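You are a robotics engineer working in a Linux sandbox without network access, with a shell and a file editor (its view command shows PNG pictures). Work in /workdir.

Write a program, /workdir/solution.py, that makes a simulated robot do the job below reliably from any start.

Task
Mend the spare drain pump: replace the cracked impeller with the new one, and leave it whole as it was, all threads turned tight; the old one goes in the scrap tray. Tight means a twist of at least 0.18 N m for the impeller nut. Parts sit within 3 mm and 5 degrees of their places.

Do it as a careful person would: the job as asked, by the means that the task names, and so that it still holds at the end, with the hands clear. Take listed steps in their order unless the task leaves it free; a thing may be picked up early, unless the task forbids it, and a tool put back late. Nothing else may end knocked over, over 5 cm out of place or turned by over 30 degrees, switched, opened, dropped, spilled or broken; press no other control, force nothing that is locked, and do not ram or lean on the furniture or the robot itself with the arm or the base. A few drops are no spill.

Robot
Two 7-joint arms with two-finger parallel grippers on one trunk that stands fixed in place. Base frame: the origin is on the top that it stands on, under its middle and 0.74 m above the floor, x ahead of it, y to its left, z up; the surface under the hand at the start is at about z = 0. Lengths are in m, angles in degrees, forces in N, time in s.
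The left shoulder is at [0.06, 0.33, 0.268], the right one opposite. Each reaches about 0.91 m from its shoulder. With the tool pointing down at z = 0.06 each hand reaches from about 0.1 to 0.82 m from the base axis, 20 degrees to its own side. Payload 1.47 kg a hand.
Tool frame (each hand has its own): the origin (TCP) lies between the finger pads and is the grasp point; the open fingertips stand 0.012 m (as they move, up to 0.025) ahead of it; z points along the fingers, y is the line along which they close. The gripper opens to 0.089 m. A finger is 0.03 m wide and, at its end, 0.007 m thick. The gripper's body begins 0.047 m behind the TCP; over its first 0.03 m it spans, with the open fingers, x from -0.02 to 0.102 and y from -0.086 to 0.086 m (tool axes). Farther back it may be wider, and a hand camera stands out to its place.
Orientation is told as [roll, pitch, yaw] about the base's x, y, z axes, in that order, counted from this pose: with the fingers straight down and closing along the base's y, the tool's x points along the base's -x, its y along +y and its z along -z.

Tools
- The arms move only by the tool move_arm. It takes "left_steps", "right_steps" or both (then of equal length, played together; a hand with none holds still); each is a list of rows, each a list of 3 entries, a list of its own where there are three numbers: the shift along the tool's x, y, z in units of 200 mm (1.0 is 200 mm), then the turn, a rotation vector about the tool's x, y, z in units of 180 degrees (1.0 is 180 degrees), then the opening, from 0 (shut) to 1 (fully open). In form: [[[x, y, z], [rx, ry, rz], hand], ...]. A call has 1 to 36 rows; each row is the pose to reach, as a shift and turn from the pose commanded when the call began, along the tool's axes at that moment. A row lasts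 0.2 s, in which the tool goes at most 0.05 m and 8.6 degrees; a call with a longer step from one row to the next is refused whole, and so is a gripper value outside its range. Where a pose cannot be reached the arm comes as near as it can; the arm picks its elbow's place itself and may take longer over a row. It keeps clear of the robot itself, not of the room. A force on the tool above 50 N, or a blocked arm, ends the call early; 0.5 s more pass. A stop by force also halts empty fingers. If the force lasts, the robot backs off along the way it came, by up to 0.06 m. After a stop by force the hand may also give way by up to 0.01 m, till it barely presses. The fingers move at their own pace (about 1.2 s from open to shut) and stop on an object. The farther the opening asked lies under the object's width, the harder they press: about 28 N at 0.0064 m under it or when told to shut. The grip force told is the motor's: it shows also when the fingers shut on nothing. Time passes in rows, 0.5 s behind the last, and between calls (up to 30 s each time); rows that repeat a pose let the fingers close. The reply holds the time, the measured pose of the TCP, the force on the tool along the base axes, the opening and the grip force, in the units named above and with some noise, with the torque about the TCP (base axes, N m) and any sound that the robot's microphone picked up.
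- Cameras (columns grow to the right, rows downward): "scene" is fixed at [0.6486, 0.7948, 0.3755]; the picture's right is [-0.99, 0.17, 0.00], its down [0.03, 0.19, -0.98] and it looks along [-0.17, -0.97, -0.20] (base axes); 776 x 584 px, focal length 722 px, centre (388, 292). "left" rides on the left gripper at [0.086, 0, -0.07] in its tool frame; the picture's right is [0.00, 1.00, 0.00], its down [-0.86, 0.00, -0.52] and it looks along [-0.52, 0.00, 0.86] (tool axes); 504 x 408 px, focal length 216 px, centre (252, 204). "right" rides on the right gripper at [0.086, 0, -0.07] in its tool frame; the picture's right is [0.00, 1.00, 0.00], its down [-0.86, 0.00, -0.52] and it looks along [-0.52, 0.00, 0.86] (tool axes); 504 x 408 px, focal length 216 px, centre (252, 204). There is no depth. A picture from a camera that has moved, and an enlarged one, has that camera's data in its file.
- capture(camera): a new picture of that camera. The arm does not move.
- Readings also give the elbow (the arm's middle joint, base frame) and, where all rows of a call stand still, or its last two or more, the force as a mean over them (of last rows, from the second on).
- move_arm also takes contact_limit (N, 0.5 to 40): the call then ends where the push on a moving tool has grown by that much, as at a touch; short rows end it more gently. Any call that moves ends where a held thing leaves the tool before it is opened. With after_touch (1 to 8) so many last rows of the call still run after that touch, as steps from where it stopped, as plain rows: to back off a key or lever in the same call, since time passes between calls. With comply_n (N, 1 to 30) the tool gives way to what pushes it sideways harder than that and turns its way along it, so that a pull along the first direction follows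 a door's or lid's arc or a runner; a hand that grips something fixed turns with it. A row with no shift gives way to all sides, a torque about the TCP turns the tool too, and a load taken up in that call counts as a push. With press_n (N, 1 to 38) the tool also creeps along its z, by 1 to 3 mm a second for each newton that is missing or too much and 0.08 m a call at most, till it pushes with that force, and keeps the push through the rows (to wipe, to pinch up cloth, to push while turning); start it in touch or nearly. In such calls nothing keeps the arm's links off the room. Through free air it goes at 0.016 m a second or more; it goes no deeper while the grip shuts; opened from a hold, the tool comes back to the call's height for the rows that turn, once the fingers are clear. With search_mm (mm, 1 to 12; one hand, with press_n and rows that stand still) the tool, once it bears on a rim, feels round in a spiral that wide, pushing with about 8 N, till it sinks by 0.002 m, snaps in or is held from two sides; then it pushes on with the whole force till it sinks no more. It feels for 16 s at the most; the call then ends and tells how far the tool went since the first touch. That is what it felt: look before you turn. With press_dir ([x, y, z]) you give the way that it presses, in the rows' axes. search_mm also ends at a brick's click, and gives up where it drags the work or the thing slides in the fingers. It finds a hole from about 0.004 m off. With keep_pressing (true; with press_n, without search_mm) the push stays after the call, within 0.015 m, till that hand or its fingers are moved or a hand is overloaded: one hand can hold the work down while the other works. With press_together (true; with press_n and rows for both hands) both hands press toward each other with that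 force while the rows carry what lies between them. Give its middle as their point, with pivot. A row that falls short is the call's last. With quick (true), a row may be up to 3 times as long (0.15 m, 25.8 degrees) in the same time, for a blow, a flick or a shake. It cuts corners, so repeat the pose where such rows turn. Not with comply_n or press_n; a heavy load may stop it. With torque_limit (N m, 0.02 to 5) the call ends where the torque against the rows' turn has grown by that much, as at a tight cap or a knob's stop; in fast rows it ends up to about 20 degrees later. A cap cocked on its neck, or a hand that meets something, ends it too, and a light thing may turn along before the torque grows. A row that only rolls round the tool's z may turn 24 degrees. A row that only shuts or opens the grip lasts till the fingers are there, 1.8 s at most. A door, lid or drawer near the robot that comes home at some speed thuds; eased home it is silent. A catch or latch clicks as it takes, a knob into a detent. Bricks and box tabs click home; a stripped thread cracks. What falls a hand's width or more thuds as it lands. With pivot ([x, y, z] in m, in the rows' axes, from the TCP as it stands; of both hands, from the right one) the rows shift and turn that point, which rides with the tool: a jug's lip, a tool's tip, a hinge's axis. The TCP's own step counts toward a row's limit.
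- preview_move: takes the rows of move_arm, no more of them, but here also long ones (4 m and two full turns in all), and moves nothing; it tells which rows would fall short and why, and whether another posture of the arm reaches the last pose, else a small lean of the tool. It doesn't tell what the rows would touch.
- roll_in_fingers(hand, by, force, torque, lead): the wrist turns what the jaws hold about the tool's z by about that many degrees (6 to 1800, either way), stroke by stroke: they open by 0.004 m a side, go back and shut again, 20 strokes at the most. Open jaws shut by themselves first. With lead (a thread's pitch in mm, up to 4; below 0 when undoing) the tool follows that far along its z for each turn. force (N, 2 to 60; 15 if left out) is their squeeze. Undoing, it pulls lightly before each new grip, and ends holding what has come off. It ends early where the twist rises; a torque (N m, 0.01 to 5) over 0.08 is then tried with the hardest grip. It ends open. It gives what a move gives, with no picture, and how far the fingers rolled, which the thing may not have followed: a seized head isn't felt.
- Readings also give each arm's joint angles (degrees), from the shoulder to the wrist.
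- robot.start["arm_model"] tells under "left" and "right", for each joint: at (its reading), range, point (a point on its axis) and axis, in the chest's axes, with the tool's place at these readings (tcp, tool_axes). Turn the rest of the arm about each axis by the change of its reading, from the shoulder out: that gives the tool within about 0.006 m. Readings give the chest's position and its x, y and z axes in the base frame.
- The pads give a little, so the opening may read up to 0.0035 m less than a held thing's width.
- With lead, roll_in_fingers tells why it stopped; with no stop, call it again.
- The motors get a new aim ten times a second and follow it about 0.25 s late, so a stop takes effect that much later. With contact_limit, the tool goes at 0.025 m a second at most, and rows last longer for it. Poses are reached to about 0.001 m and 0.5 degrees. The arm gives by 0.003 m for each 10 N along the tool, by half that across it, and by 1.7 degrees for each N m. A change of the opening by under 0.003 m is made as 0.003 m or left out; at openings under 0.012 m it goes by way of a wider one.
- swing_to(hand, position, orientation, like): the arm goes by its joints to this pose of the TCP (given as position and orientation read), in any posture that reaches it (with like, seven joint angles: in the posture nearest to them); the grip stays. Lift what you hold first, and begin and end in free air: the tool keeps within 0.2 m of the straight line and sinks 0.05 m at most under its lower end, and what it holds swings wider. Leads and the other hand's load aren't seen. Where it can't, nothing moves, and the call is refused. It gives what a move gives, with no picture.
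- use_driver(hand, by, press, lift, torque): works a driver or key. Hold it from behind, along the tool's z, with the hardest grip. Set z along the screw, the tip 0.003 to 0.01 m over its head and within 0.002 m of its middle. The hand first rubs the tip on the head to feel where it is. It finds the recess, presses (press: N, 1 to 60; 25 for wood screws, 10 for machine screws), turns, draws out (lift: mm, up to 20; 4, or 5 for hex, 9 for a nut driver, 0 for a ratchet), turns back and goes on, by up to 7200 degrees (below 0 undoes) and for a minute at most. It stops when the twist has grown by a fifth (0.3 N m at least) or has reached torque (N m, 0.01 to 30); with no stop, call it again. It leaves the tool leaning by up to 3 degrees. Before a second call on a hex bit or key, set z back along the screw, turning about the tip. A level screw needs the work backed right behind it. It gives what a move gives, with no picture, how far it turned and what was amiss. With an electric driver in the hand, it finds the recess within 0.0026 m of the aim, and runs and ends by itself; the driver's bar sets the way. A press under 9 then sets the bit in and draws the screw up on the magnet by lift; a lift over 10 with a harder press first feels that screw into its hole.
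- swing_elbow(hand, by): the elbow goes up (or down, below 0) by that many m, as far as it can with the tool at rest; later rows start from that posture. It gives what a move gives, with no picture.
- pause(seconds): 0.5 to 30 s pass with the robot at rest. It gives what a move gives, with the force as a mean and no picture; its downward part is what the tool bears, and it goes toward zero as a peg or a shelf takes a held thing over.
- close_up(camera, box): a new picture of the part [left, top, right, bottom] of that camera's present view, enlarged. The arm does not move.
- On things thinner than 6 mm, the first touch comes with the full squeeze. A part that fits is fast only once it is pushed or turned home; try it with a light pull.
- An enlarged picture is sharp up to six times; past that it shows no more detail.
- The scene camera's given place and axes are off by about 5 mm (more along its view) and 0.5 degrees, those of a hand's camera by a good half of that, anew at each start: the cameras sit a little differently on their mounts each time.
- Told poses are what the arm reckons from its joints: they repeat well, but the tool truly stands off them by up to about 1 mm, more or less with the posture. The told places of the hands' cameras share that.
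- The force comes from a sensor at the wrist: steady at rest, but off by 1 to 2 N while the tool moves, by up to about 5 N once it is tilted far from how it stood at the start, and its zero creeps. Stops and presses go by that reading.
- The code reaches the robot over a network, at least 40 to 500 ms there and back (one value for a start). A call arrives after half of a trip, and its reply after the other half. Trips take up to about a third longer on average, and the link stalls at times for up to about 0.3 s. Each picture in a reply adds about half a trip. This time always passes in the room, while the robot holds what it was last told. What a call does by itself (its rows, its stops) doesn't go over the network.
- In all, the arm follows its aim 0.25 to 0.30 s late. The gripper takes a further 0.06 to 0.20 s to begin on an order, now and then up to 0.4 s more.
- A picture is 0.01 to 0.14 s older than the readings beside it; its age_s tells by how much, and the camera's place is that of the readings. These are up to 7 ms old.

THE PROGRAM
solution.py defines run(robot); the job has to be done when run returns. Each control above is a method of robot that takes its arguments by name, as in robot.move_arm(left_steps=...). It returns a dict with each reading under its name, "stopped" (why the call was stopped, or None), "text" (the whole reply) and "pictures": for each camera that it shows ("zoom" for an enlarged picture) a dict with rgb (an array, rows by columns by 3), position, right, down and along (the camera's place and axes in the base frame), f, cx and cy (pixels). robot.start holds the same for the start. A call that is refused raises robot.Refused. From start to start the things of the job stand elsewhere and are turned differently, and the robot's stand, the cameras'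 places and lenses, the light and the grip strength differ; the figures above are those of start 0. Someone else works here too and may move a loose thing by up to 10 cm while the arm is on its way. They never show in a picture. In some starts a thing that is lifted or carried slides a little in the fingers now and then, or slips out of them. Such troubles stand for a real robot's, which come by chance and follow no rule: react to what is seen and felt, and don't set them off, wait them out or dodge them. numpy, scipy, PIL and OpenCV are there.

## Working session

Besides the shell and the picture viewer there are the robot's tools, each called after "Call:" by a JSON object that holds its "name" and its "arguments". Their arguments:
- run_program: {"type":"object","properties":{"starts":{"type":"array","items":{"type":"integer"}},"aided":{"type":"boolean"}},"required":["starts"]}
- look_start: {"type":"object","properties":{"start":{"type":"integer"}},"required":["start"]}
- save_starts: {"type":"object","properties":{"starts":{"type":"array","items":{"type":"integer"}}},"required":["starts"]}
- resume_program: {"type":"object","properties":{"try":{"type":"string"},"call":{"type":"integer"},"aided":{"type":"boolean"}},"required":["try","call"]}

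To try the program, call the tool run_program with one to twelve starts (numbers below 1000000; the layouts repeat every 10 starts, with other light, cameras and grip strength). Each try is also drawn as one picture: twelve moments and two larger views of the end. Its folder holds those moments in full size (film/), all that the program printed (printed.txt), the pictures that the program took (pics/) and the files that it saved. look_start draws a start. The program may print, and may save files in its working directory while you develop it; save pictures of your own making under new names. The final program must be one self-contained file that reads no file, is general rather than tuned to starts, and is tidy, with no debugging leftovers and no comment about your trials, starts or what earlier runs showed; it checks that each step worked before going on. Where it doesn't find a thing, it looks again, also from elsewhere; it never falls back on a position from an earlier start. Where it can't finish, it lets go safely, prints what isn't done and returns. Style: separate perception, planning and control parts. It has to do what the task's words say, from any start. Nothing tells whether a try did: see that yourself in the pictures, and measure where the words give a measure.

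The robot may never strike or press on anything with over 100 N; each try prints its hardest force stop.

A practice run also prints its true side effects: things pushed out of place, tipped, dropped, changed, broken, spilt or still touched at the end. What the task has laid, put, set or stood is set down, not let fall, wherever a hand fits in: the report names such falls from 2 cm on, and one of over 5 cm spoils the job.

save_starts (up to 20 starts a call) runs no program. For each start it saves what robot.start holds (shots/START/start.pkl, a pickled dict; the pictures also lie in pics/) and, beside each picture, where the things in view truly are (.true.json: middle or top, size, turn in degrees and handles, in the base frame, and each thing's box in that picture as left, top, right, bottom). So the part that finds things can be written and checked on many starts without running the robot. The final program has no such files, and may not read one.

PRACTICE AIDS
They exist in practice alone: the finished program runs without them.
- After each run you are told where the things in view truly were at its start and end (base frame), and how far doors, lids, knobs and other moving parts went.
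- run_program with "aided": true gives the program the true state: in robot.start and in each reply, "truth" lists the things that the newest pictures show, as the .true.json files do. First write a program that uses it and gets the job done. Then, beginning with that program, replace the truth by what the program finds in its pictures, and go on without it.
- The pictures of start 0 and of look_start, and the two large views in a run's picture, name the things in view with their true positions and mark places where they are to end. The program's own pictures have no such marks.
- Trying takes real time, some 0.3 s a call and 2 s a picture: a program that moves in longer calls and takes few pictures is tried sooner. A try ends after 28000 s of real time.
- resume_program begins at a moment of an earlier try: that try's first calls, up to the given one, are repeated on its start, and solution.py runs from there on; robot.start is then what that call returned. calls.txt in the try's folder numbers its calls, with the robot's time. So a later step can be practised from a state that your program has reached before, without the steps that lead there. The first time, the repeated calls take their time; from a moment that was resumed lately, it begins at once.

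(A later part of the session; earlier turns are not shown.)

```bash
cd /workdir && cat src/a_common.py src/c_planning.py
```

```text
"""Replace the cracked impeller of the spare drain pump.

The strainer, the inlet plate and the nut are taken off and set aside, the old impeller goes into
the scrap tray, and the pump is built up again round the new one.

Lengths are in m and angles in degrees. A hand's pose is (x, y, z, yaw, lean): fingers down, turned
by yaw about the vertical and leant about the line along which they close. A thing's place is
(x, y, z, yaw): the middle of its underside and the way that it faces. If it leans, its tilts about
the base's x and y follow.
"""
from contextlib import suppress
from dataclasses import dataclass, field
from functools import lru_cache, partial
from itertools import islice, product

import cv2
import numpy as np
from scipy.ndimage import uniform_filter1d
from scipy.spatial.transform import Rotation


# ======================================================================================
# Geometry, and the things of the job
# ======================================================================================

UP = np.array([0.0, 0.0, 1.0])
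FINGERS_DOWN = np.diag([-1.0, 1.0, -1.0])
FULL_OPENING = 0.0887


class Trouble(Exception):
    """A step did not work."""


def wrap(angle, period=360.0):
    return (angle + period / 2) % period - period / 2


def heading(angle):
    return np.array([np.cos(np.radians(angle)), np.sin(np.radians(angle))])


def bearing(vector):
    return float(np.degrees(np.arctan2(vector[1], vector[0])))


def turn(axis, angle):
    return Rotation.from_euler(axis, angle, degrees=True).as_matrix()


def is_within(points, place, size, margin=0.0):
    """Whether points lie over the footprint of a box, grown by the margin."""
    inside = (points[..., :2] - place[:2]) @ turn("z", place[3])[:2, :2]
    return np.all(np.abs(inside) < np.array(size[:2]) / 2 + margin, axis=-1)


def stance(place):
    """The axes of a thing at a place."""
    tilt = np.radians([*place[4:6], 0.0]) if len(place) > 4 else np.zeros(3)
    return Rotation.from_rotvec(tilt).as_matrix() @ turn("z", place[3])


def tilt_of(place):
    return float(np.linalg.norm(place[4:]))


def lean_against(place, axes):
    """By how much a hand with these axes leans against a thing, about its closing line."""
    upward = axes.T @ stance(place)[:, 2]
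    return float(np.degrees(np.arctan2(upward[0], -upward[2])))


def tool_axes(pose, roll=0.0):
    return turn("z", pose[3]) @ FINGERS_DOWN @ turn("y", pose[4]) @ turn("z", roll)


def moved(pose, x=0.0, y=0.0, z=0.0, yaw=0.0):
    return np.asarray(pose) + [x, y, z, yaw, 0.0]


def backed(pose, distance):
    """The pose drawn back along the fingers."""
    return moved(pose, *(-distance * tool_axes(pose)[:, 2]))


def tip_reach(opening):
    """How far the fingertips stand ahead of the TCP: their links swing them out as they close."""
    link = 0.055
    return 0.0247 - link + np.sqrt(link ** 2 - ((opening - 0.018) / 2) ** 2)


@dataclass(frozen=True)
class Part:
    """A part, standing in one of the ways that it can."""
    name: str
    radius: float
    height: float
    width: float            # of what it is held by
    boss: float             # the fingertips stay this high over its underside
    aside: float = 0.0      # it is held this far from its axis
    seat: float = 0.0       # height of its underside in the pump
    rim: float = 0.0        # thickness of its edge
    period: float = 360.0   # it fits again after this much of a turn
    fallen: "Part" = None   # if it stands wrongly: the same part, upright

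    @property
    def upright(self):
        return self.fallen or self

    @property
    def ways(self):
        return [self, *(way for way in FALLEN if way.fallen is self)]

    @property
    def opening(self):
        return min(self.width + (0.012 if self.aside and self.width > 0.02 else 0.022), FULL_OPENING)

    def is_held_at(self, opening):
        return (0.35 * self.width if self.fallen else self.width - 0.004) < opening < self.width + 0.004


STRAINER = Part("strainer", 0.0705, 0.048, 0.038, 0.0345, seat=0.144, rim=0.031)
PLATE = Part("inlet plate", 0.058, 0.025, 0.044, 0.009, seat=0.142, rim=0.005)
NUT = Part("impeller nut", 0.013, 0.015, 0.026, 0.0035, seat=0.149)
OLD_IMPELLER = Part("cracked impeller", 0.040, 0.024, 0.026, 0.0163, seat=0.125, rim=0.015, period=180.0)
NEW_IMPELLER = Part("new impeller", 0.040, 0.024, 0.026, 0.0163, seat=0.125, rim=0.015, period=180.0)

UPTURNED_STRAINER = Part("upturned strainer", 0.0705, 0.048, 0.005, 0.028, aside=0.068, fallen=STRAINER)
UPTURNED_PLATE = Part("upturned inlet plate", 0.058, 0.025, 0.047, 0.012, aside=0.034, fallen=PLATE)
UPTURNED_NUT = Part("upturned nut", 0.013, 0.015, 0.026, 0.0015, fallen=NUT)
LYING_NUT = Part("nut on its side", 0.013, 0.026, 0.026, 0.007, fallen=NUT)     # it faces the way of its underside
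UPTURNED_OLD = Part("upturned cracked impeller", 0.040, 0.024, 0.080, 0.011, period=180.0, fallen=OLD_IMPELLER)
UPTURNED_NEW = Part("upturned new impeller", 0.040, 0.024, 0.080, 0.011, period=180.0, fallen=NEW_IMPELLER)
FALLEN = [UPTURNED_STRAINER, UPTURNED_PLATE, UPTURNED_NUT, LYING_NUT, UPTURNED_OLD, UPTURNED_NEW]

THREAD_PITCH = 0.001
TIGHT = 0.18          # N m
VANE_TOP = 0.139
CASING_TOP = 0.151
BOARD_SIZE = (0.180, 0.200, 0.012)
OUTLET = (0.106, -125.0, 0.150)     # its top: distance and bearing from the pump's axis, and height
TRAY_SIZE = (0.130, 0.150, 0.028)
TRAY_FLOOR = 0.004
LEAFLET_SIZE = (0.193, 0.420, 0.265)


@dataclass
class Hold:
    """How a part sits in the hand."""
    part: Part
    offset: np.ndarray    # the middle of its underside, in the tool frame
    yaw: float            # its yaw less the hand's
    lean: float           # the hand's lean at which it is level

    @classmethod
    def of(cls, part, place, pose):
        axes = tool_axes(pose)
        return cls(part, axes.T @ (place[:3] - pose[:3]), place[3] - pose[3], lean_against(place, axes))

    def tipped(self):
        """For a fallen nut, the hold that stands it down so far leant that it topples towards upright; None if there is none."""
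        if self.part is UPTURNED_NUT:
            lean = self.lean + np.copysign(72.0, 20.0 - self.lean)
        elif self.part is LYING_NUT and abs(wrap(self.yaw, 180.0)) < 25:
            lean = self.lean + np.copysign(42.0, heading(self.yaw)[0])
        else:
            return None
        before, after = (tool_axes([0, 0, 0, 0, angle]).T @ UP for angle in (self.lean, lean))
        offset = self.offset + (before * self.part.height - after * LYING_NUT.height) / 2
        return Hold(LYING_NUT, offset, 180.0 * (lean < self.lean), lean) if -25 < lean < 61 else None

    def pose_for(self, place):
        pose = np.array([0.0, 0.0, 0.0, place[3] - self.yaw, self.lean])
        pose[:3] = place[:3] - tool_axes(pose) @ self.offset
        return pose

    def pose_at(self, point, yaw):
        return self.pose_for(np.append(point[:3], yaw + self.yaw))

    def is_square(self):
        """Whether it is level, and near the middle of the fingers."""
        return abs(self.lean) < 3.0 and abs(self.offset[0]) < 0.006

    def place_at(self, pose):
        return np.append(pose[:3] + tool_axes(pose) @ self.offset, pose[3] + self.yaw)


@dataclass
class Bench:
    """What is known of the workplace."""
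    pump: np.ndarray = None       # faces the way of the notch in its casing
    tray: np.ndarray = None
    leaflet: np.ndarray = None
    room: np.ndarray = None       # (x, y, distance to the nearest thing or edge) over the bare top
    places: dict = field(default_factory=dict)

    def way_of(self, part):
        """The way in which a part stands, if its place is known."""
        return next((way for way in part.ways if way in self.places), None)

    def seat(self, part):
        return np.array([*self.pump[:2], part.seat, self.pump[3]])

    def is_seated(self, part):
        place = self.places.get(part)
        return place is not None and np.linalg.norm(place[:3] - self.seat(part)[:3]) + np.radians(tilt_of(place)) * part.radius / 2 < 0.004

    def outlet(self):
        return self.pump[:2] + OUTLET[0] * heading(self.pump[3] + OUTLET[1])

    def in_pump(self, place):
        return np.linalg.norm(place[:2] - self.pump[:2]) < 0.1 and place[2] > 0.1

    def on_stud(self, place):
        return self.in_pump(place) and np.linalg.norm(place[:2] - self.pump[:2]) < 0.004

    def level_under(self, part, place):
        """The height at which a part would stand there."""
        if self.in_pump(place):
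            return VANE_TOP if part.upright is NUT and not self.on_stud(place) else part.upright.seat
        if is_within(place, self.pump, BOARD_SIZE):
            return BOARD_SIZE[2]
        return TRAY_FLOOR if is_within(place, self.tray, TRAY_SIZE) else 0.0

    def in_tray(self, place):
        return is_within(place, self.tray, TRAY_SIZE, -0.03) and place[2] < 0.02


# ======================================================================================
# Planning: obstacles, grasps, places to put things and the ways between them
# ======================================================================================

SHOULDERS = {"left": np.array([0.06, 0.33]), "right": np.array([0.06, -0.33])}
SHOULDER_HEIGHT = 0.268
HANDEDNESS = {"left": 1.0, "right": -1.0}
OTHER = {"left": "right", "right": "left"}
REACH = (0.26, 0.66)
WRIST_REACH = 0.66
HOVER = 0.06
BESIDE_HUB = 0.029     # this far from the pump's axis the fingers miss both the impeller's hub and the casing
CEILING = 0.40
PARKED = np.array([0.42, 0.55, 0.42, 65.0, 0.0])      # of the left arm: elbow out, shoulder turned from the work
PARKED_JOINTS = [85.0, -61.0, -51.0, 88.0, -56.0, 124.0, -100.0]
READY = np.array([0.44, 0.33, 0.42, 180.0, 0.0])      # of the left arm: high in front of its shoulder, elbow up
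READY_JOINTS = [0.0, -16.0, 0.0, 102.0, 0.0, 94.0, 0.0]
MEETING = np.array([0.36, 0.14, 0.39, 280.0, 0.0])    # where the left hand offers a part to the right, and its yaw there
MEETING_JOINTS = [92.0, -25.0, -64.0, 136.0, 78.0, 69.0, -34.0]
LINE_OF_SIGHT = np.array([[0.086 * share, 0.0, 0.07 - 0.14 * share, 0.012] for share in np.linspace(0.2, 0.9, 8)])


def for_side(pose, side):
    """A pose of the left hand, or its mirror image for the right."""
    return pose * [1, HANDEDNESS[side], 1, HANDEDNESS[side], 1]


def straightening(sign):
    """The left arm's poses and joints by which a wrist that has flipped to this side comes into line with the forearm."""
    return [(np.array([0.460, 0.33 + 0.135 * sign, 0.444, 180.0 + 17.0 * sign, 73.0]), [0, -40, 0, 140, 115 * sign, -18, -111 * sign]),
            (np.array([0.506, 0.33 + 0.076 * sign, 0.500, 180.0, 80.0]), [0, -40, 0, 140, 90 * sign, 0, -90 * sign])]


def box(place, size, shift=(0.0, 0.0, 0.0)):
    """A convex solid is a list of planes (outward normal, offset)."""
    axes = turn("z", place[3])
    middle = place[:3] + axes @ shift + UP * size[2] / 2
    return np.array([[*(sign * normal), sign * normal @ middle + length / 2]
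                     for normal, length in zip(axes.T, size) for sign in (1, -1)])


def column(centre, radius, low, high):
    sides = [[*heading(a), 0.0, heading(a) @ centre[:2] + radius] for a in range(0, 360, 30)]
    return np.array(sides + [[0, 0, 1, high], [0, 0, -1, -low]])


def easel(place):
    depth, _, height = LEAFLET_SIZE
    front = np.append(heading(place[3]), 0.0)
    normal = (front * height + UP * depth * 0.8) / np.hypot(height, depth * 0.8)
    return np.vstack([box(place, LEAFLET_SIZE), [*normal, normal @ (place[:3] + front * depth / 2)]])


def hand_spheres(opening):
    """The hand as spheres (x, y, z, radius) in the tool frame; the first four are the fingertips."""
    tip, half = tip_reach(opening), opening / 2
    spheres = [(x, s * (half + 0.004), tip - 0.006, 0.006) for x in (-0.008, 0.008) for s in (-1, 1)]
    for s in (-1, 1):
        spheres += [(0, s * (half + 0.006), tip - 0.022, 0.014), (0, s * (half + 0.010), tip - 0.046, 0.018),
                    (0, s * (0.035 + opening / 3), -0.066, 0.022), (0, s * 0.025, -0.090, 0.040),
                    (0, s * 0.020, -0.130, 0.042)]
    spheres += [(0, 0, -0.180, 0.046), (0, 0, -0.240, 0.050), (0.086, 0, -0.075, 0.027), (0.060, 0, -0.110, 0.025)]
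    return np.array(spheres)


def jaw_spheres(opening):
    """The room that the fingertips sweep as they close."""
    return corners((-0.008, 0.008), np.linspace(-0.5, 0.5, 9) * (opening + 0.008), (tip_reach(opening) - 0.006,), (0.006,))


def load_spheres(hold):
    part = hold.part
    axes = tool_axes([0, 0, 0, 0, hold.lean])
    radius = min(0.015, part.height / 2)
    ring = [(*((part.radius - radius) * heading(a)), radius) for a in range(0, 360, 30)] + [(0, 0, radius)]
    return np.column_stack([hold.offset + np.array(ring) @ axes, np.full(len(ring), radius)])


def between(poses, step=0.02, angle=10.0):
    """The poses, with others filled in between them."""
    filled = [poses[0]]
    for a, b in zip(poses, poses[1:]):
        count = int(np.ceil(max(np.linalg.norm(b[:3] - a[:3]) / step, np.abs(b[3:] - a[3:]).max() / angle, 1)))
        filled += [a + (b - a) * k / count for k in range(1, count + 1)]
    return filled


class Planner:
    def __init__(self, bench, side):
        self.bench = bench
        self.side = side
        self.shoulder = SHOULDERS[side]
        self.other_shoulder = SHOULDERS[OTHER[side]]

    def solids(self, without=None, with_pump=True):
        bench, origin, other = self.bench, np.zeros(4), self.other_shoulder
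        solids = [column(origin, 0.052, 0, 0.10), box(origin, (0.165, 0.07, 0.045), (-0.005, 0, 0.075)),
                  column([-0.015, 0], 0.03, 0, 0.3), column([-0.055, 0], 0.045, 0.3, 0.8),
                  column(self.shoulder, 0.075, 0, 0.7), column(other, 0.066, 0, 0.34),
                  box(np.array([*other, 0.2, 0.0]), (0.26, 0.11, 0.14))]
        if with_pump:
            solids += [box(bench.pump, BOARD_SIZE), box(bench.pump, (0.09, 0.17, 0.09)),
                       box(bench.pump, (0.04, 0.05, 0.035), (-0.07, 0.07, 0)),
                       column(bench.pump, 0.072, 0, CASING_TOP), column(bench.pump, 0.01, 0, 0.16),
                       column(bench.outlet(), 0.02, 0.09, OUTLET[2])]
        if bench.tray is not None:
            depth, length, height = TRAY_SIZE
            for s in (-0.5, 0.5):
                solids += [box(bench.tray, (0.006, length, height), (s * (depth - 0.006), 0, 0)),
                           box(bench.tray, (depth, 0.006, height), (0, s * (length - 0.006), 0))]
        if bench.leaflet is not None:
            solids.append(easel(bench.leaflet))
        for part, place in bench.places.items():
            if part != without and (with_pump or not bench.in_pump(place)):
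                tiers = [(part.radius, part.height)] if part.fallen else [(part.radius, part.boss), (part.width / 2, part.height)]
                for radius, height in tiers:
                    top, slant = place[:3] + height * stance(place)[:, 2], radius * np.sin(np.radians(tilt_of(place)))
                    solids.append(column(top, radius, place[2] - slant, top[2] + slant))
        return solids

    def gaps(self, poses, spheres, solids):
        """For each pose, the least distance from the spheres and the wrist to the solids, the top, or the end of the reach."""
        poses = np.asarray(poses)
        axes = Rotation.from_euler("z", poses[:, 3:4], degrees=True).as_matrix() @ FINGERS_DOWN \
            @ Rotation.from_euler("y", poses[:, 4:5], degrees=True).as_matrix()
        points = poses[:, None, :3] + np.einsum("pij,sj->psi", axes, spheres[:, :3])
        wrist = poses[:, :3] - 0.247 * axes[:, :, 2]
        inward = ([*self.shoulder, 0.0] - wrist) * [1, 1, 0]
        inward -= axes[:, :, 2] * (inward * axes[:, :, 2]).sum(axis=1, keepdims=True)
        wrist += 0.076 * inward / np.linalg.norm(inward, axis=1, keepdims=True)
        points = np.concatenate([points, wrist[:, None]], axis=1)
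        radii = np.append(spheres[:, 3], 0.05)
        distances = np.min([(points @ planes[:, :3].T - planes[:, 3]).max(axis=2) for planes in solids], axis=0)
        distances = np.where(radii >= 0.02, np.minimum(distances, points[..., 2]), distances)
        stretch = np.linalg.norm(wrist - [*self.shoulder, SHOULDER_HEIGHT], axis=1)
        return np.minimum((distances - radii).min(axis=1), WRIST_REACH - stretch)

    def is_in_range(self, point):
        return np.linalg.norm(point[:2] - self.shoulder) < REACH[1] + 0.08

    def easy_yaw(self, point):
        """The hand's yaw over a point at which the last joint is in the middle of its range."""
        return bearing(point[:2] - self.shoulder) + 180.0 * HANDEDNESS[self.side]

    def eased(self, pose, period=360.0):
        """The like pose whose yaw is easiest on the wrist."""
        easy = self.easy_yaw(pose)
        return moved(pose, yaw=easy + wrap(pose[3] - easy, period) - pose[3])

    def routes(self, start, goal, opening, hold=None):
        """A few clear ways to a goal: the shortest, then such as first step aside to where there is more room overhead."""
        spheres = np.vstack([hand_spheres(opening), load_spheres(hold)]) if hold else hand_spheres(opening)
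        gaps = partial(self.gaps, spheres=spheres, solids=self.solids(hold.part if hold else None))
        rise = [moved(start, z=z) for z in np.arange(0, 0.1, 0.01)]
        start = rise[int(np.argmax(gaps(rise) > 0.006))]
        yield from islice(self.arches(start, goal, gaps), 3)
        least = min(gaps([start])[0] - 0.002, 0.008)
        asides = [moved(start, *length * heading(angle), yaw=yaw)
                  for length, angle, yaw in product((0.04, 0.1), range(0, 360, 45), (0, 30, -30))]
        asides = [aside for aside in asides if gaps(between([start, aside], 0.01)).min() > least]
        for aside in sorted(asides, key=lambda pose: -gaps(between([pose, moved(pose, z=0.25)])).min())[:3]:
            yield from ([start, aside, *way] for way in islice(self.arches(aside, goal, gaps), 1))

    @staticmethod
    def arches(start, goal, gaps):
        """Ways up, across and down that are clear of things, the shortest first."""
        wanted = float(np.clip(gaps([start, goal]).min() - 0.002, 0.004, 0.025))
        across = heading(bearing(goal - start) + 90)
        floor = max(start[2], goal[2])
        options = product(np.arange(floor, max(floor, CEILING) + 0.001, 0.03), (0, 0.06, -0.06, 0.13, -0.13), (0.5, 0, 1))
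        tight = []
        for height, bend, turned in sorted(options, key=lambda o: 2 * o[0] + 1.5 * abs(o[1]) + 0.1 * abs(o[2] - 0.5)):
            middle = np.array([*(start[:2] + goal[:2]) / 2 + bend * across, height, *start[3:] + turned * (goal - start)[3:]])
            way = [moved(start, z=height - start[2]), middle, moved(goal, z=height - goal[2]), goal]
            gap = gaps(between([start] + way)).min()
            if gap >= wanted:
                yield way
            elif gap > min(wanted - 0.01, 0.004):
                tight.append((gap, way))
        yield from (way for _, way in sorted(tight, key=lambda found: -found[0]))

    @staticmethod
    def grasp(part, place, yaw, lean=0.0, shift=0.0):
        """The pose that takes a part, shifted across the fingers. Leant against it, they hold it nearer their tips' lower corner."""
        pose = np.array([*place[:3], yaw, lean])
        axes, normal = tool_axes(pose), stance(place)[:, 2]
        against = lean_against(place, axes)
        shift += np.sign(against) * np.interp(abs(against), [4, 12, 28, 50], [0, 0.006, 0.007, 0.012]) * (0.4 if part.fallen is NUT else 1)
        depth = part.boss + (0.0135 * np.sign(against) - shift) * np.sin(np.radians(against))
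        across = axes[:, 1] - normal * (axes[:, 1] @ normal)
        pose[:3] += depth * normal + part.aside * across + shift * axes[:, 0] - tip_reach(part.width) * axes[:, 2]
        return pose

    def awkwardness(self, part, place, pose):
        """How ill a grasp suits the part, and what is to be done with it."""
        axes, hold = tool_axes(pose), Hold.of(part, place, pose)
        tipped = hold.tipped()
        cost = (2 * hold.lean ** 2 + tipped.lean ** 2) / 1500 - 5 if tipped else abs(hold.lean) / 6 + 3 * (abs(hold.lean) > 3)
        cost += 15 * abs(axes[:, 1] @ stance(place)[:, 2])
        if part is PLATE:
            cost += max(abs(wrap(hold.yaw + 180)) - 60, 0) / 50
        if part is LYING_NUT:
            cost += abs(wrap(hold.yaw, 90)) / 10
        if self.bench.in_pump(place):
            cost += 100 * abs(axes[:2, 1] @ (place[:2] - self.bench.pump[:2]))
            if part.upright is NUT and not self.bench.on_stud(place):
                tips = pose[:3] + tip_reach(part.width) * axes[:, 2]
                cost += 800 * abs(np.linalg.norm(tips[:2] - self.bench.pump[:2]) - BESIDE_HUB)
        return cost

    def grasps(self, part, place):
        """Grasps that are clear of other things, the likeliest first."""
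        in_pump = self.bench.in_pump(place)
        hand, jaws, solids = hand_spheres(part.opening)[4:], jaw_spheres(part.opening), self.solids(part, not in_pump)
        easy = self.easy_yaw(place)
        leans = (0, 12, -12) if in_pump else (0, 12, -12, 20, -18, 28, -28, 38, 48)
        shifts = (0, 0.007, -0.007) if part.upright is NUT and not self.bench.on_stud(place) else (0,)
        found = []
        for lean, offset, shift in product(leans, range(-180, 181, 20), shifts):
            yaw = easy + offset + wrap(place[3] - easy, 20.0) * (part is LYING_NUT)
            pose = self.grasp(part, place, yaw, lean - lean_against(place, tool_axes([0, 0, 0, yaw, 0])) * (tilt_of(place) > 4), shift)
            hover = backed(pose, HOVER)
            way = between([pose, hover, moved(hover, z=0.12)], 0.03)
            gap = min(self.gaps(way, hand, solids).min(), self.gaps(way[:3], jaws, solids).min() + 0.006)
            if gap > 0.003:
                unseen = self.gaps([hover], LINE_OF_SIGHT, solids)[0] < 0
                cost = self.awkwardness(part, place, pose) + abs(offset) / 150 + 200 * abs(shift) + 3 * unseen
                found.append((cost - 100 * min(gap, 0.025) + 600 * max(0.008 - gap, 0), pose))
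        return [pose for _, pose in sorted(found, key=lambda item: item[0])]

    def landings(self, hold, points, offsets):
        """For each turn off the easy yaw and each point: the pose that stands a held part there, and how clear the way down is."""
        poses = np.array([hold.pose_at(point, self.easy_yaw(point) + offset) for offset in offsets for point in points])
        solids, shapes = self.solids(hold.part), (hand_spheres(hold.part.opening), load_spheres(hold))
        gaps = np.min([self.gaps(poses + [0, 0, z, 0, 0], spheres, solids) for spheres in shapes for z in (0, 0.06, 0.12, 0.18)], axis=0)
        return poses.reshape(len(offsets), -1, 5), gaps.reshape(len(offsets), -1)

    def spots(self, hold, start):
        """Poses that stand a held part on the bare top, the likeliest first: near, clear, and where it can be taken squarely again."""
        part, room, offsets = hold.part, self.bench.room, np.array([0, 60, -60, 120, -120])
        distance = np.linalg.norm(room[:, :2] - self.shoulder, axis=1)
        room = room[(room[:, 2] > part.radius + 0.012) & (distance > REACH[0]) & (distance < REACH[1])]
        if not len(room):
            return []
        points = room * [1, 1, 0]
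        poses, gaps = self.landings(hold, points, offsets)
        gaps = np.minimum(gaps, room[:, 2] - part.radius + 0.01)
        square = Hold.of(part.upright, np.zeros(4), self.grasp(part.upright, np.zeros(4), 0.0))
        cramped = self.landings(square, points, offsets)[1].max(axis=0) < 0.01
        to_start, to_pump, to_helper = (np.linalg.norm(room[:, :2] - xy[:2], axis=1)
                                        for xy in (start, self.bench.pump, self.other_shoulder))
        costs = 0.7 * to_start + 0.3 * to_pump + 2 * np.maximum(0.4 - to_helper, 0) + 2 * cramped \
            + np.abs(offsets)[:, None] / 3000 - 12 * np.minimum(gaps, 0.04)
        chosen = []
        for pose in poses[gaps > 0.012][np.argsort(costs[gaps > 0.012])]:
            if len(chosen) < 12 and all(np.linalg.norm(pose[:2] - other[:2]) > 0.04 for other in chosen):
                chosen.append(pose)
        return chosen

    def tray_spots(self, hold):
        """Poses that stand a held part in the middle of the scrap tray, the likeliest first."""
        middle = self.bench.tray[:3] + UP * TRAY_FLOOR
        offsets = np.arange(-150, 151, 30)
        poses = np.array([hold.pose_at(middle, self.easy_yaw(middle) + offset) for offset in offsets])
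        gaps = np.min([self.gaps(poses + [0, 0, z, 0, 0], hand_spheres(hold.part.opening), self.solids(hold.part))
                       for z in (0, 0.06, 0.12, 0.18)], axis=0)
        order = np.argsort(np.abs(offsets) / 150 - 100 * np.minimum(gaps, 0.04))
        return [poses[k] for k in order if gaps[k] > 0.004]

    def lookouts(self, point):
        """High poses to look from: round a point, then all over the bench."""
        points = [(point[:2], 0.30), (self.bench.pump[:2], 0.38)] + [(np.array([0.34, y]), 0.40) for y in (0.2, -0.15)]
        spheres, solids = hand_spheres(FULL_OPENING), self.solids()
        poses = [np.array([*xy, z, self.easy_yaw(xy) + offset, 0.0]) for xy, z in points for offset in (0, 120, -120)]
        return [pose for pose in poses if self.gaps([pose], spheres, solids)[0] > 0.02]
```

```bash
cd /workdir && cat src/d_control.py; cat dev_log.py dev_torture.py chk41.py
```

```text
# ======================================================================================
# Control: one arm
# ======================================================================================

ROW_LIMIT = 36
FAST, SLOW, CREEP = 0.045, 0.004, 0.0015     # m to a row
GIVE = np.array([0.00015, 0.00015, 0.0003])  # m that the arm gives for each N


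class Arm:
    """Moves an arm through poses in the base frame and keeps its latest readings."""

    def __init__(self, robot, side):
        self.robot = robot
        self.side = side
        self.reading = robot.start
        self.heard = ""
        self.tare()
        self.opening = self.width
        self.aim = self.frame()
        self.pose = np.zeros(5)
        self.pose = self.measured() * [1, 1, 1, 1, 0]

    def note(self, reading):
        self.reading = {**self.reading, **reading}
        self.heard += "".join(line for line in reading["text"].splitlines() if line.startswith("heard"))
        return reading

    def read(self, name):
        return np.array(self.reading[f"{self.side}_{name}"])

    @property
    def width(self):
        return float(self.read("opening"))

    @property
    def force(self):
        return self.read("wrist_force") - self.zero[:3]

    @property
    def twist(self):
        return float(self.read("ft_torque")[2] - self.zero[5])

    @property
    def is_flipped(self):
        """Whether the wrist has turned over, as it may when the hand leans far out."""
        return abs(self.read("joint angles")[4]) > 90

    def tare(self):
        """Take what the wrist feels now, in free air, as no load."""
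        self.zero = np.append(self.read("wrist_force"), self.read("ft_torque"))

    def holds(self, part):
        return part.is_held_at(self.width) and "left the tool" not in (self.reading["stopped"] or "")

    def frame(self):
        """The tool's position and axes, as read."""
        axes = Rotation.from_euler("xyz", self.read("orientation"), degrees=True).as_matrix() @ FINGERS_DOWN
        return self.read("position"), axes

    def measured(self):
        position, axes = self.frame()
        yaw = self.pose[3] + wrap(bearing(axes[:, 1]) - 90 - self.pose[3])
        level = tool_axes([0, 0, 0, yaw, 0])
        return np.array([*position, yaw, np.degrees(np.arctan2(axes[:, 2] @ level[:, 0], axes[:, 2] @ level[:, 2]))])

    def steps(self, stops, step=FAST, angle=None):
        """(pose, opening) for each row. A stop is a pose, or an opening; till the first pose the hand stays as it is."""
        pose, opening, steps, moving = self.pose, self.opening, [], False
        for stop in stops:
            if np.isscalar(stop):
                opening = stop
                steps.append((pose if moving else None, opening))
                continue
            change = stop - pose
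            if moving and not change.any():
                continue
            rolls = np.abs(change[:3]).max() < 1e-9 and pose[4] == stop[4] == 0
            count = int(np.ceil(max(np.linalg.norm(change[:3]) / step,
                                    np.hypot(*change[3:]) / (angle or (23.5 if rolls else 7.5)), 1)))
            steps += [(pose + change * k / count, opening) for k in range(0 if rolls and not moving else 1, count + 1)]
            pose, moving = stop, True
        return steps

    def rows(self, steps):
        """The rows of one call: shifts and turns from the pose that the arm now aims at."""
        position, axes = self.aim
        rows, last = [], np.zeros(3)
        for pose, opening in steps:
            shift = vector = np.zeros(3)
            if pose is not None:
                shift = axes.T @ (pose[:3] - position) / 0.2
                vector = Rotation.from_matrix(axes.T @ tool_axes(pose)).as_rotvec() / np.pi
                if np.linalg.norm(vector - last) > 1:
                    vector = vector - 2 * vector / np.linalg.norm(vector)
            last = vector
            rows.append([shift.tolist(), vector.tolist(), float(np.clip(opening / FULL_OPENING, 0, 1))])
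        return rows

    def calls(self, steps):
        """The steps in lots that fit one call and turn the hand by less than a whole turn."""
        lot, start = [], self.pose
        for pose, opening in steps:
            if len(lot) == ROW_LIMIT or (pose is not None and abs(pose[3] - start[3]) > 270):
                yield lot
                lot, start = [(self.pose, self.opening)], self.pose
            lot.append((pose, opening))
        yield lot

    def take_in(self, reading, steps, pressed):
        """Note the reply to a call, and where the arm aims after it; true if all of its rows were done."""
        stopped = self.note(reading)["stopped"] or "out of reach" * ("out of reach" in reading["text"])
        position, axes = self.frame()
        has_moved = steps[-1][0] is not None
        steps = [(self.pose if pose is None else pose, opening) for pose, opening in steps]
        yaw = self.measured()[3]
        self.pose, self.opening = steps[-1] if not stopped else min(
            steps[::-1], key=lambda step: np.linalg.norm(step[0][:3] - position) + 1e-4 * abs(wrap(step[0][3] - yaw)))
        if "row's line" in stopped:
            self.pose = moved(self.pose, z=position[2] - self.pose[2])
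        elif stopped or pressed:
            self.aim = position - self.force * GIVE * (not stopped), axes
            off = self.measured() - self.pose
            self.pose = self.pose + np.where(np.abs(off) > [0.001, 0.001, 0.0, 0.5, 1.0], off, 0.0)
            return not stopped
        aim = (self.pose[:3], tool_axes(self.pose)) if has_moved else self.aim
        share = 0.4 if not stopped and np.linalg.norm(self.force) < 2.5 and abs(self.twist) < 0.06 else 0.0
        off = Rotation.from_matrix(axes @ aim[1].T).as_rotvec()
        self.aim = aim[0] + share * (position - aim[0]), Rotation.from_rotvec(share * off).as_matrix() @ aim[1]
        return not stopped

    def go(self, *stops, step=FAST, angle=None, **options):
        """Go through the stops; false if something ended the move early."""
        for steps in self.calls(self.steps(stops, step, angle)):
            reading = self.robot.move_arm(**{f"{self.side}_steps": self.rows(steps)}, **options)
            if not self.take_in(reading, steps, "press_n" in options):
                return False
        return True

    def feel(self):
        self.note(self.robot.pause(seconds=0.5))

    def relax(self):
        """Stop pushing on whatever the hand bears on."""
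        for _ in range(3):
            if np.linalg.norm(self.force) > 4.0:
                self.go(np.append(self.measured()[:3], self.pose[3:]), step=SLOW)

    def can_reach(self, poses):
        steps = [(pose, self.opening) for pose in between([self.pose, *poses], 0.2, 90.0)[1:]]
        try:
            return "every row is in reach" in self.robot.preview_move(**{f"{self.side}_steps": self.rows(steps)})["text"]
        except self.robot.Refused:
            return False

    def swing(self, pose, joints, roll=0.0):
        """Go to a pose by the joints, in the posture nearest to the given one."""
        orientation = Rotation.from_matrix(tool_axes(pose, roll) @ FINGERS_DOWN).as_euler("xyz", degrees=True)
        self.reading = self.robot.swing_to(hand=self.side, position=pose[:3].tolist(),
                                           orientation=orientation.tolist(), like=[float(q) for q in joints])
        self.aim, self.pose = self.frame(), pose
        self.pose = np.append(self.measured()[:4], pose[4])

    def unwind(self):
        """Swing into the usual posture, from free air just under the ready pose."""
        stages = straightening(np.sign(self.read("joint angles")[4])) if self.is_flipped else []
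        for pose, joints in [*stages, (READY, READY_JOINTS)]:
            self.swing(for_side(pose, self.side), joints)

    def nudge(self, opening, ahead=0.0, roll=0.0, **options):
        """Set the opening, then go along the fingers or roll about them; false if something ended the move early."""
        count = int(np.ceil(max(abs(ahead) / 0.01, abs(roll) / 12, 8 * ("comply_n" in options))))
        rows = [[[0.0, 0.0, share * ahead / 0.2], [0.0, 0.0, share * roll / 180], opening / FULL_OPENING]
                for share in np.linspace(0, 1, count + 1).tolist()]
        self.opening = opening
        return not self.note(self.robot.move_arm(**{f"{self.side}_steps": rows}, **options))["stopped"]

    def roll_wrist(self, angle):
        """Turn the last joint alone, so that the arm sweeps over nothing."""
        joints = self.read("joint angles") + np.append(np.zeros(6), angle)
        self.swing(moved(self.pose, yaw=angle * HANDEDNESS[self.side]), joints)

    def raise_elbow(self):
        """Bring the elbow back up if it has wandered to a side."""
        reach = self.read("position")[:2] - SHOULDERS[self.side]
        if abs(heading(bearing(reach) + 90) @ (self.read("elbow")[:2] - SHOULDERS[self.side])) > 0.08:
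            self.reading = self.robot.swing_elbow(hand=self.side, by=0.3)

    def picture(self, point=None, radius=None):
        """The hand camera's whole view, or a close-up of the ball round a point."""
        frame = None if point is None else close_up_frame(self.measured(), point, radius)
        if frame:
            return self.note(self.robot.close_up(camera=self.side, box=frame))["pictures"]["zoom"]
        return self.note(self.robot.capture(camera=self.side))["pictures"][self.side]


def close_up_frame(pose, point, radius):
    """The part of a hand camera's picture that holds the ball round a point, if that is worth enlarging."""
    seen = turn("y", 31.0) @ (tool_axes(pose).T @ (point[:3] - pose[:3]) - [0.086, 0.0, -0.07])
    if seen[2] < radius:
        return None
    size = np.array([504.0, 408.0])
    middle = size / 2 + 216.0 * np.array([seen[1], -seen[0]]) / seen[2]
    half = np.maximum(216.0 * radius / seen[2], 36.0) * size / size[1]
    if half[1] > 180:
        return None
    middle = np.clip(middle, half, size - half)
    return [int(v) for v in (*np.ceil(middle - half), *np.floor(middle + half))]


# ---------------------------------------------------------------- development only
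import pickle as _pickle, time as _time, sys as _sys
np.set_printoptions(precision=4, suppress=True, linewidth=200)


class Logged:
    def __init__(s, robot):
        s._r = robot; s.start = robot.start; s.Refused = robot.Refused; s.n = 0; s.truth = robot.start.get('truth'); s.time = 0

    def __getattr__(s, name):
        f = getattr(s._r, name)
        def call(**kw):
            fr = _sys._getframe(1); who = []
            while fr and len(who) < 3:
                if fr.f_code.co_name not in ('go', 'attempt', 'run', '_run', '<listcomp>', 'picture', 'look', 'look_at', 'wrapped', '<module>'): who.append(fr.f_code.co_name)
                fr = fr.f_back
            who = '<'.join(who[:3])
            try:
                r = f(**kw)
            except s.Refused as e:
                print('   REFUSED', name, who, str(e)[:200]); raise
            s.n += 1
            if r.get('pictures'):
                s.truth = r.get('truth')
                for p in r['pictures'].values(): p['truth'] = r.get('truth'); p['n'] = s.n
                return r
            if name == 'preview_move':
                if 'every row' not in r['text']: print(f'{s.n:3d} preview', r['text'][:230].replace('\n', ' '))
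                return r
            hands = [kw['hand']] if 'hand' in kw else [h for h in ('left', 'right') if h + '_steps' in kw]
            extra = [l[:150] for l in r['text'].split('\n') if not l.startswith(('left_', 'right_', 'chest', 'time_s', 'stopped in', 'stops so', 'truth')) and 'joints allow' not in l]
            opts = {k: v for k, v in kw.items() if not k.endswith('_steps') and k not in ('hand', 'position', 'orientation', 'like', 'by')}
            for h in hands:
                print(f"{s.n:3d} {r.get('time_s')} {h[0]} {who}", len(kw.get(h + '_steps', [])), *[f'{k[:7]}={v}' for k, v in opts.items()],
                      'p', *r[h + '_position'], 'o', *r[h + '_orientation'], 'F', *r[h + '_wrist_force'], 'Tz', r[h + '_ft_torque'][2], 'w', r[h + '_opening'], 'g', r[h + '_finger_force'],
                      'q', *[round(a) for a in r[h + '_joint angles']], 'ez', round(r[h + '_elbow'][2], 2), '|', (r['stopped'] or '')[:110], *extra)
            s.time = r.get('time_s')
            return r
        return call


_VIEWS = []
_plain_run = run
_plain_attempt = Job.attempt


def _attempt(self, step):
    print(f'=== {step.__name__} call {self.robot.n} t {self.robot.time}')
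    return _plain_attempt(self, step)


Job.attempt = _attempt


def run(robot):
    import io, contextlib, traceback
    buf = io.StringIO(); logged = Logged(robot)
    try:
        with contextlib.redirect_stdout(buf):
            try:
                _plain_run(logged)
            except Exception:
                traceback.print_exc(file=buf); print('Trouble: CRASH', traceback.format_exc()[-300:])
    finally:
        _pickle.dump(_VIEWS, open('views.pkl', 'wb'))
        open('log.txt', 'w').write(buf.getvalue())
        step = last = n = ''
        for line in buf.getvalue().split('\n'):
            if line.startswith('==='): step = line.split()[1]
            if line[:4].strip().isdigit(): n = line.split()[0]
            if line.startswith(('Trouble', 'Not done', 'The pump', '!!')) and line != last: print(step, n, line[:330]); last = line

# ---- practice only: let parts go on their way, to exercise the recovery
DROPS = _DROPS_
_travel, _go = Job.travel, Arm.go


def _drop_travel(job, poses, above=HOVER, opening=None):
    if not hasattr(job, 'rng'):
        job.rng = np.random.default_rng(int(job.robot.start['pictures']['scene']['rgb'].sum()))
        job.todo = DROPS(job.rng); job.carries = {}
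        print('!! plan', {k.name: v for k, v in job.todo.items()})
    part = job.hold and job.hold.part
    if part in job.todo and len(poses):
        job.carries[part] = job.carries.get(part, 0) + 1
        if job.carries[part] >= job.todo[part][0]:
            want = job.todo.pop(part)[1]
            def go(*stops, **kw):
                arm = job.arm; del arm.go
                steps = arm.steps(stops)
                d = np.array([np.linalg.norm(p[:2] - job.bench.pump[:2]) for p, _ in steps]); k = int(np.argmin(np.abs(d - want)))
                print(f'!! drop {part.name} d {d[k]:.2f} z {steps[k][0][2]:.2f}')
                steps = [(p, o if i <= k else part.width + 0.03) for i, (p, o) in enumerate(steps) if i <= k or i <= k + 5 and p[2] >= steps[k][0][2] - 0.02]
                steps.append((steps[-1][0], part.width + 0.03))
                for lot in arm.calls(steps):
                    arm.take_in(job.robot.move_arm(**{f"{arm.side}_steps": arm.rows(lot)}), lot, False)
                return False
            job.arm.go = go
    return _travel(job, poses, above, opening)


Job.travel = _drop_travel
import glob, os, re, sys
from PIL import Image, ImageDraw
def sheet(starts, name, n=16):
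    W,H=150,122
    im=Image.new("RGB",(W*8,H*2*len(starts)))
    d=ImageDraw.Draw(im)
    for r,s in enumerate(starts):
        fs=sorted(glob.glob(f"runs/041_start{s}/pics/*.png"))[-n:]
        for k,f in enumerate(fs):
            x,y=(k%8)*W,(2*r+k//8)*H
            im.paste(Image.open(f).convert("RGB").resize((W,H),Image.LANCZOS),(x,y))
            d.text((x+2,y+2),f"{s}:{os.path.basename(f)[:3]}",fill=(255,255,0))
    im.save(name)
sheet([140,141,142,143],"/tmp/c41a.png"); sheet([144,145,146,147],"/tmp/c41b.png"); sheet([148,149,150,151],"/tmp/c41c.png")
```

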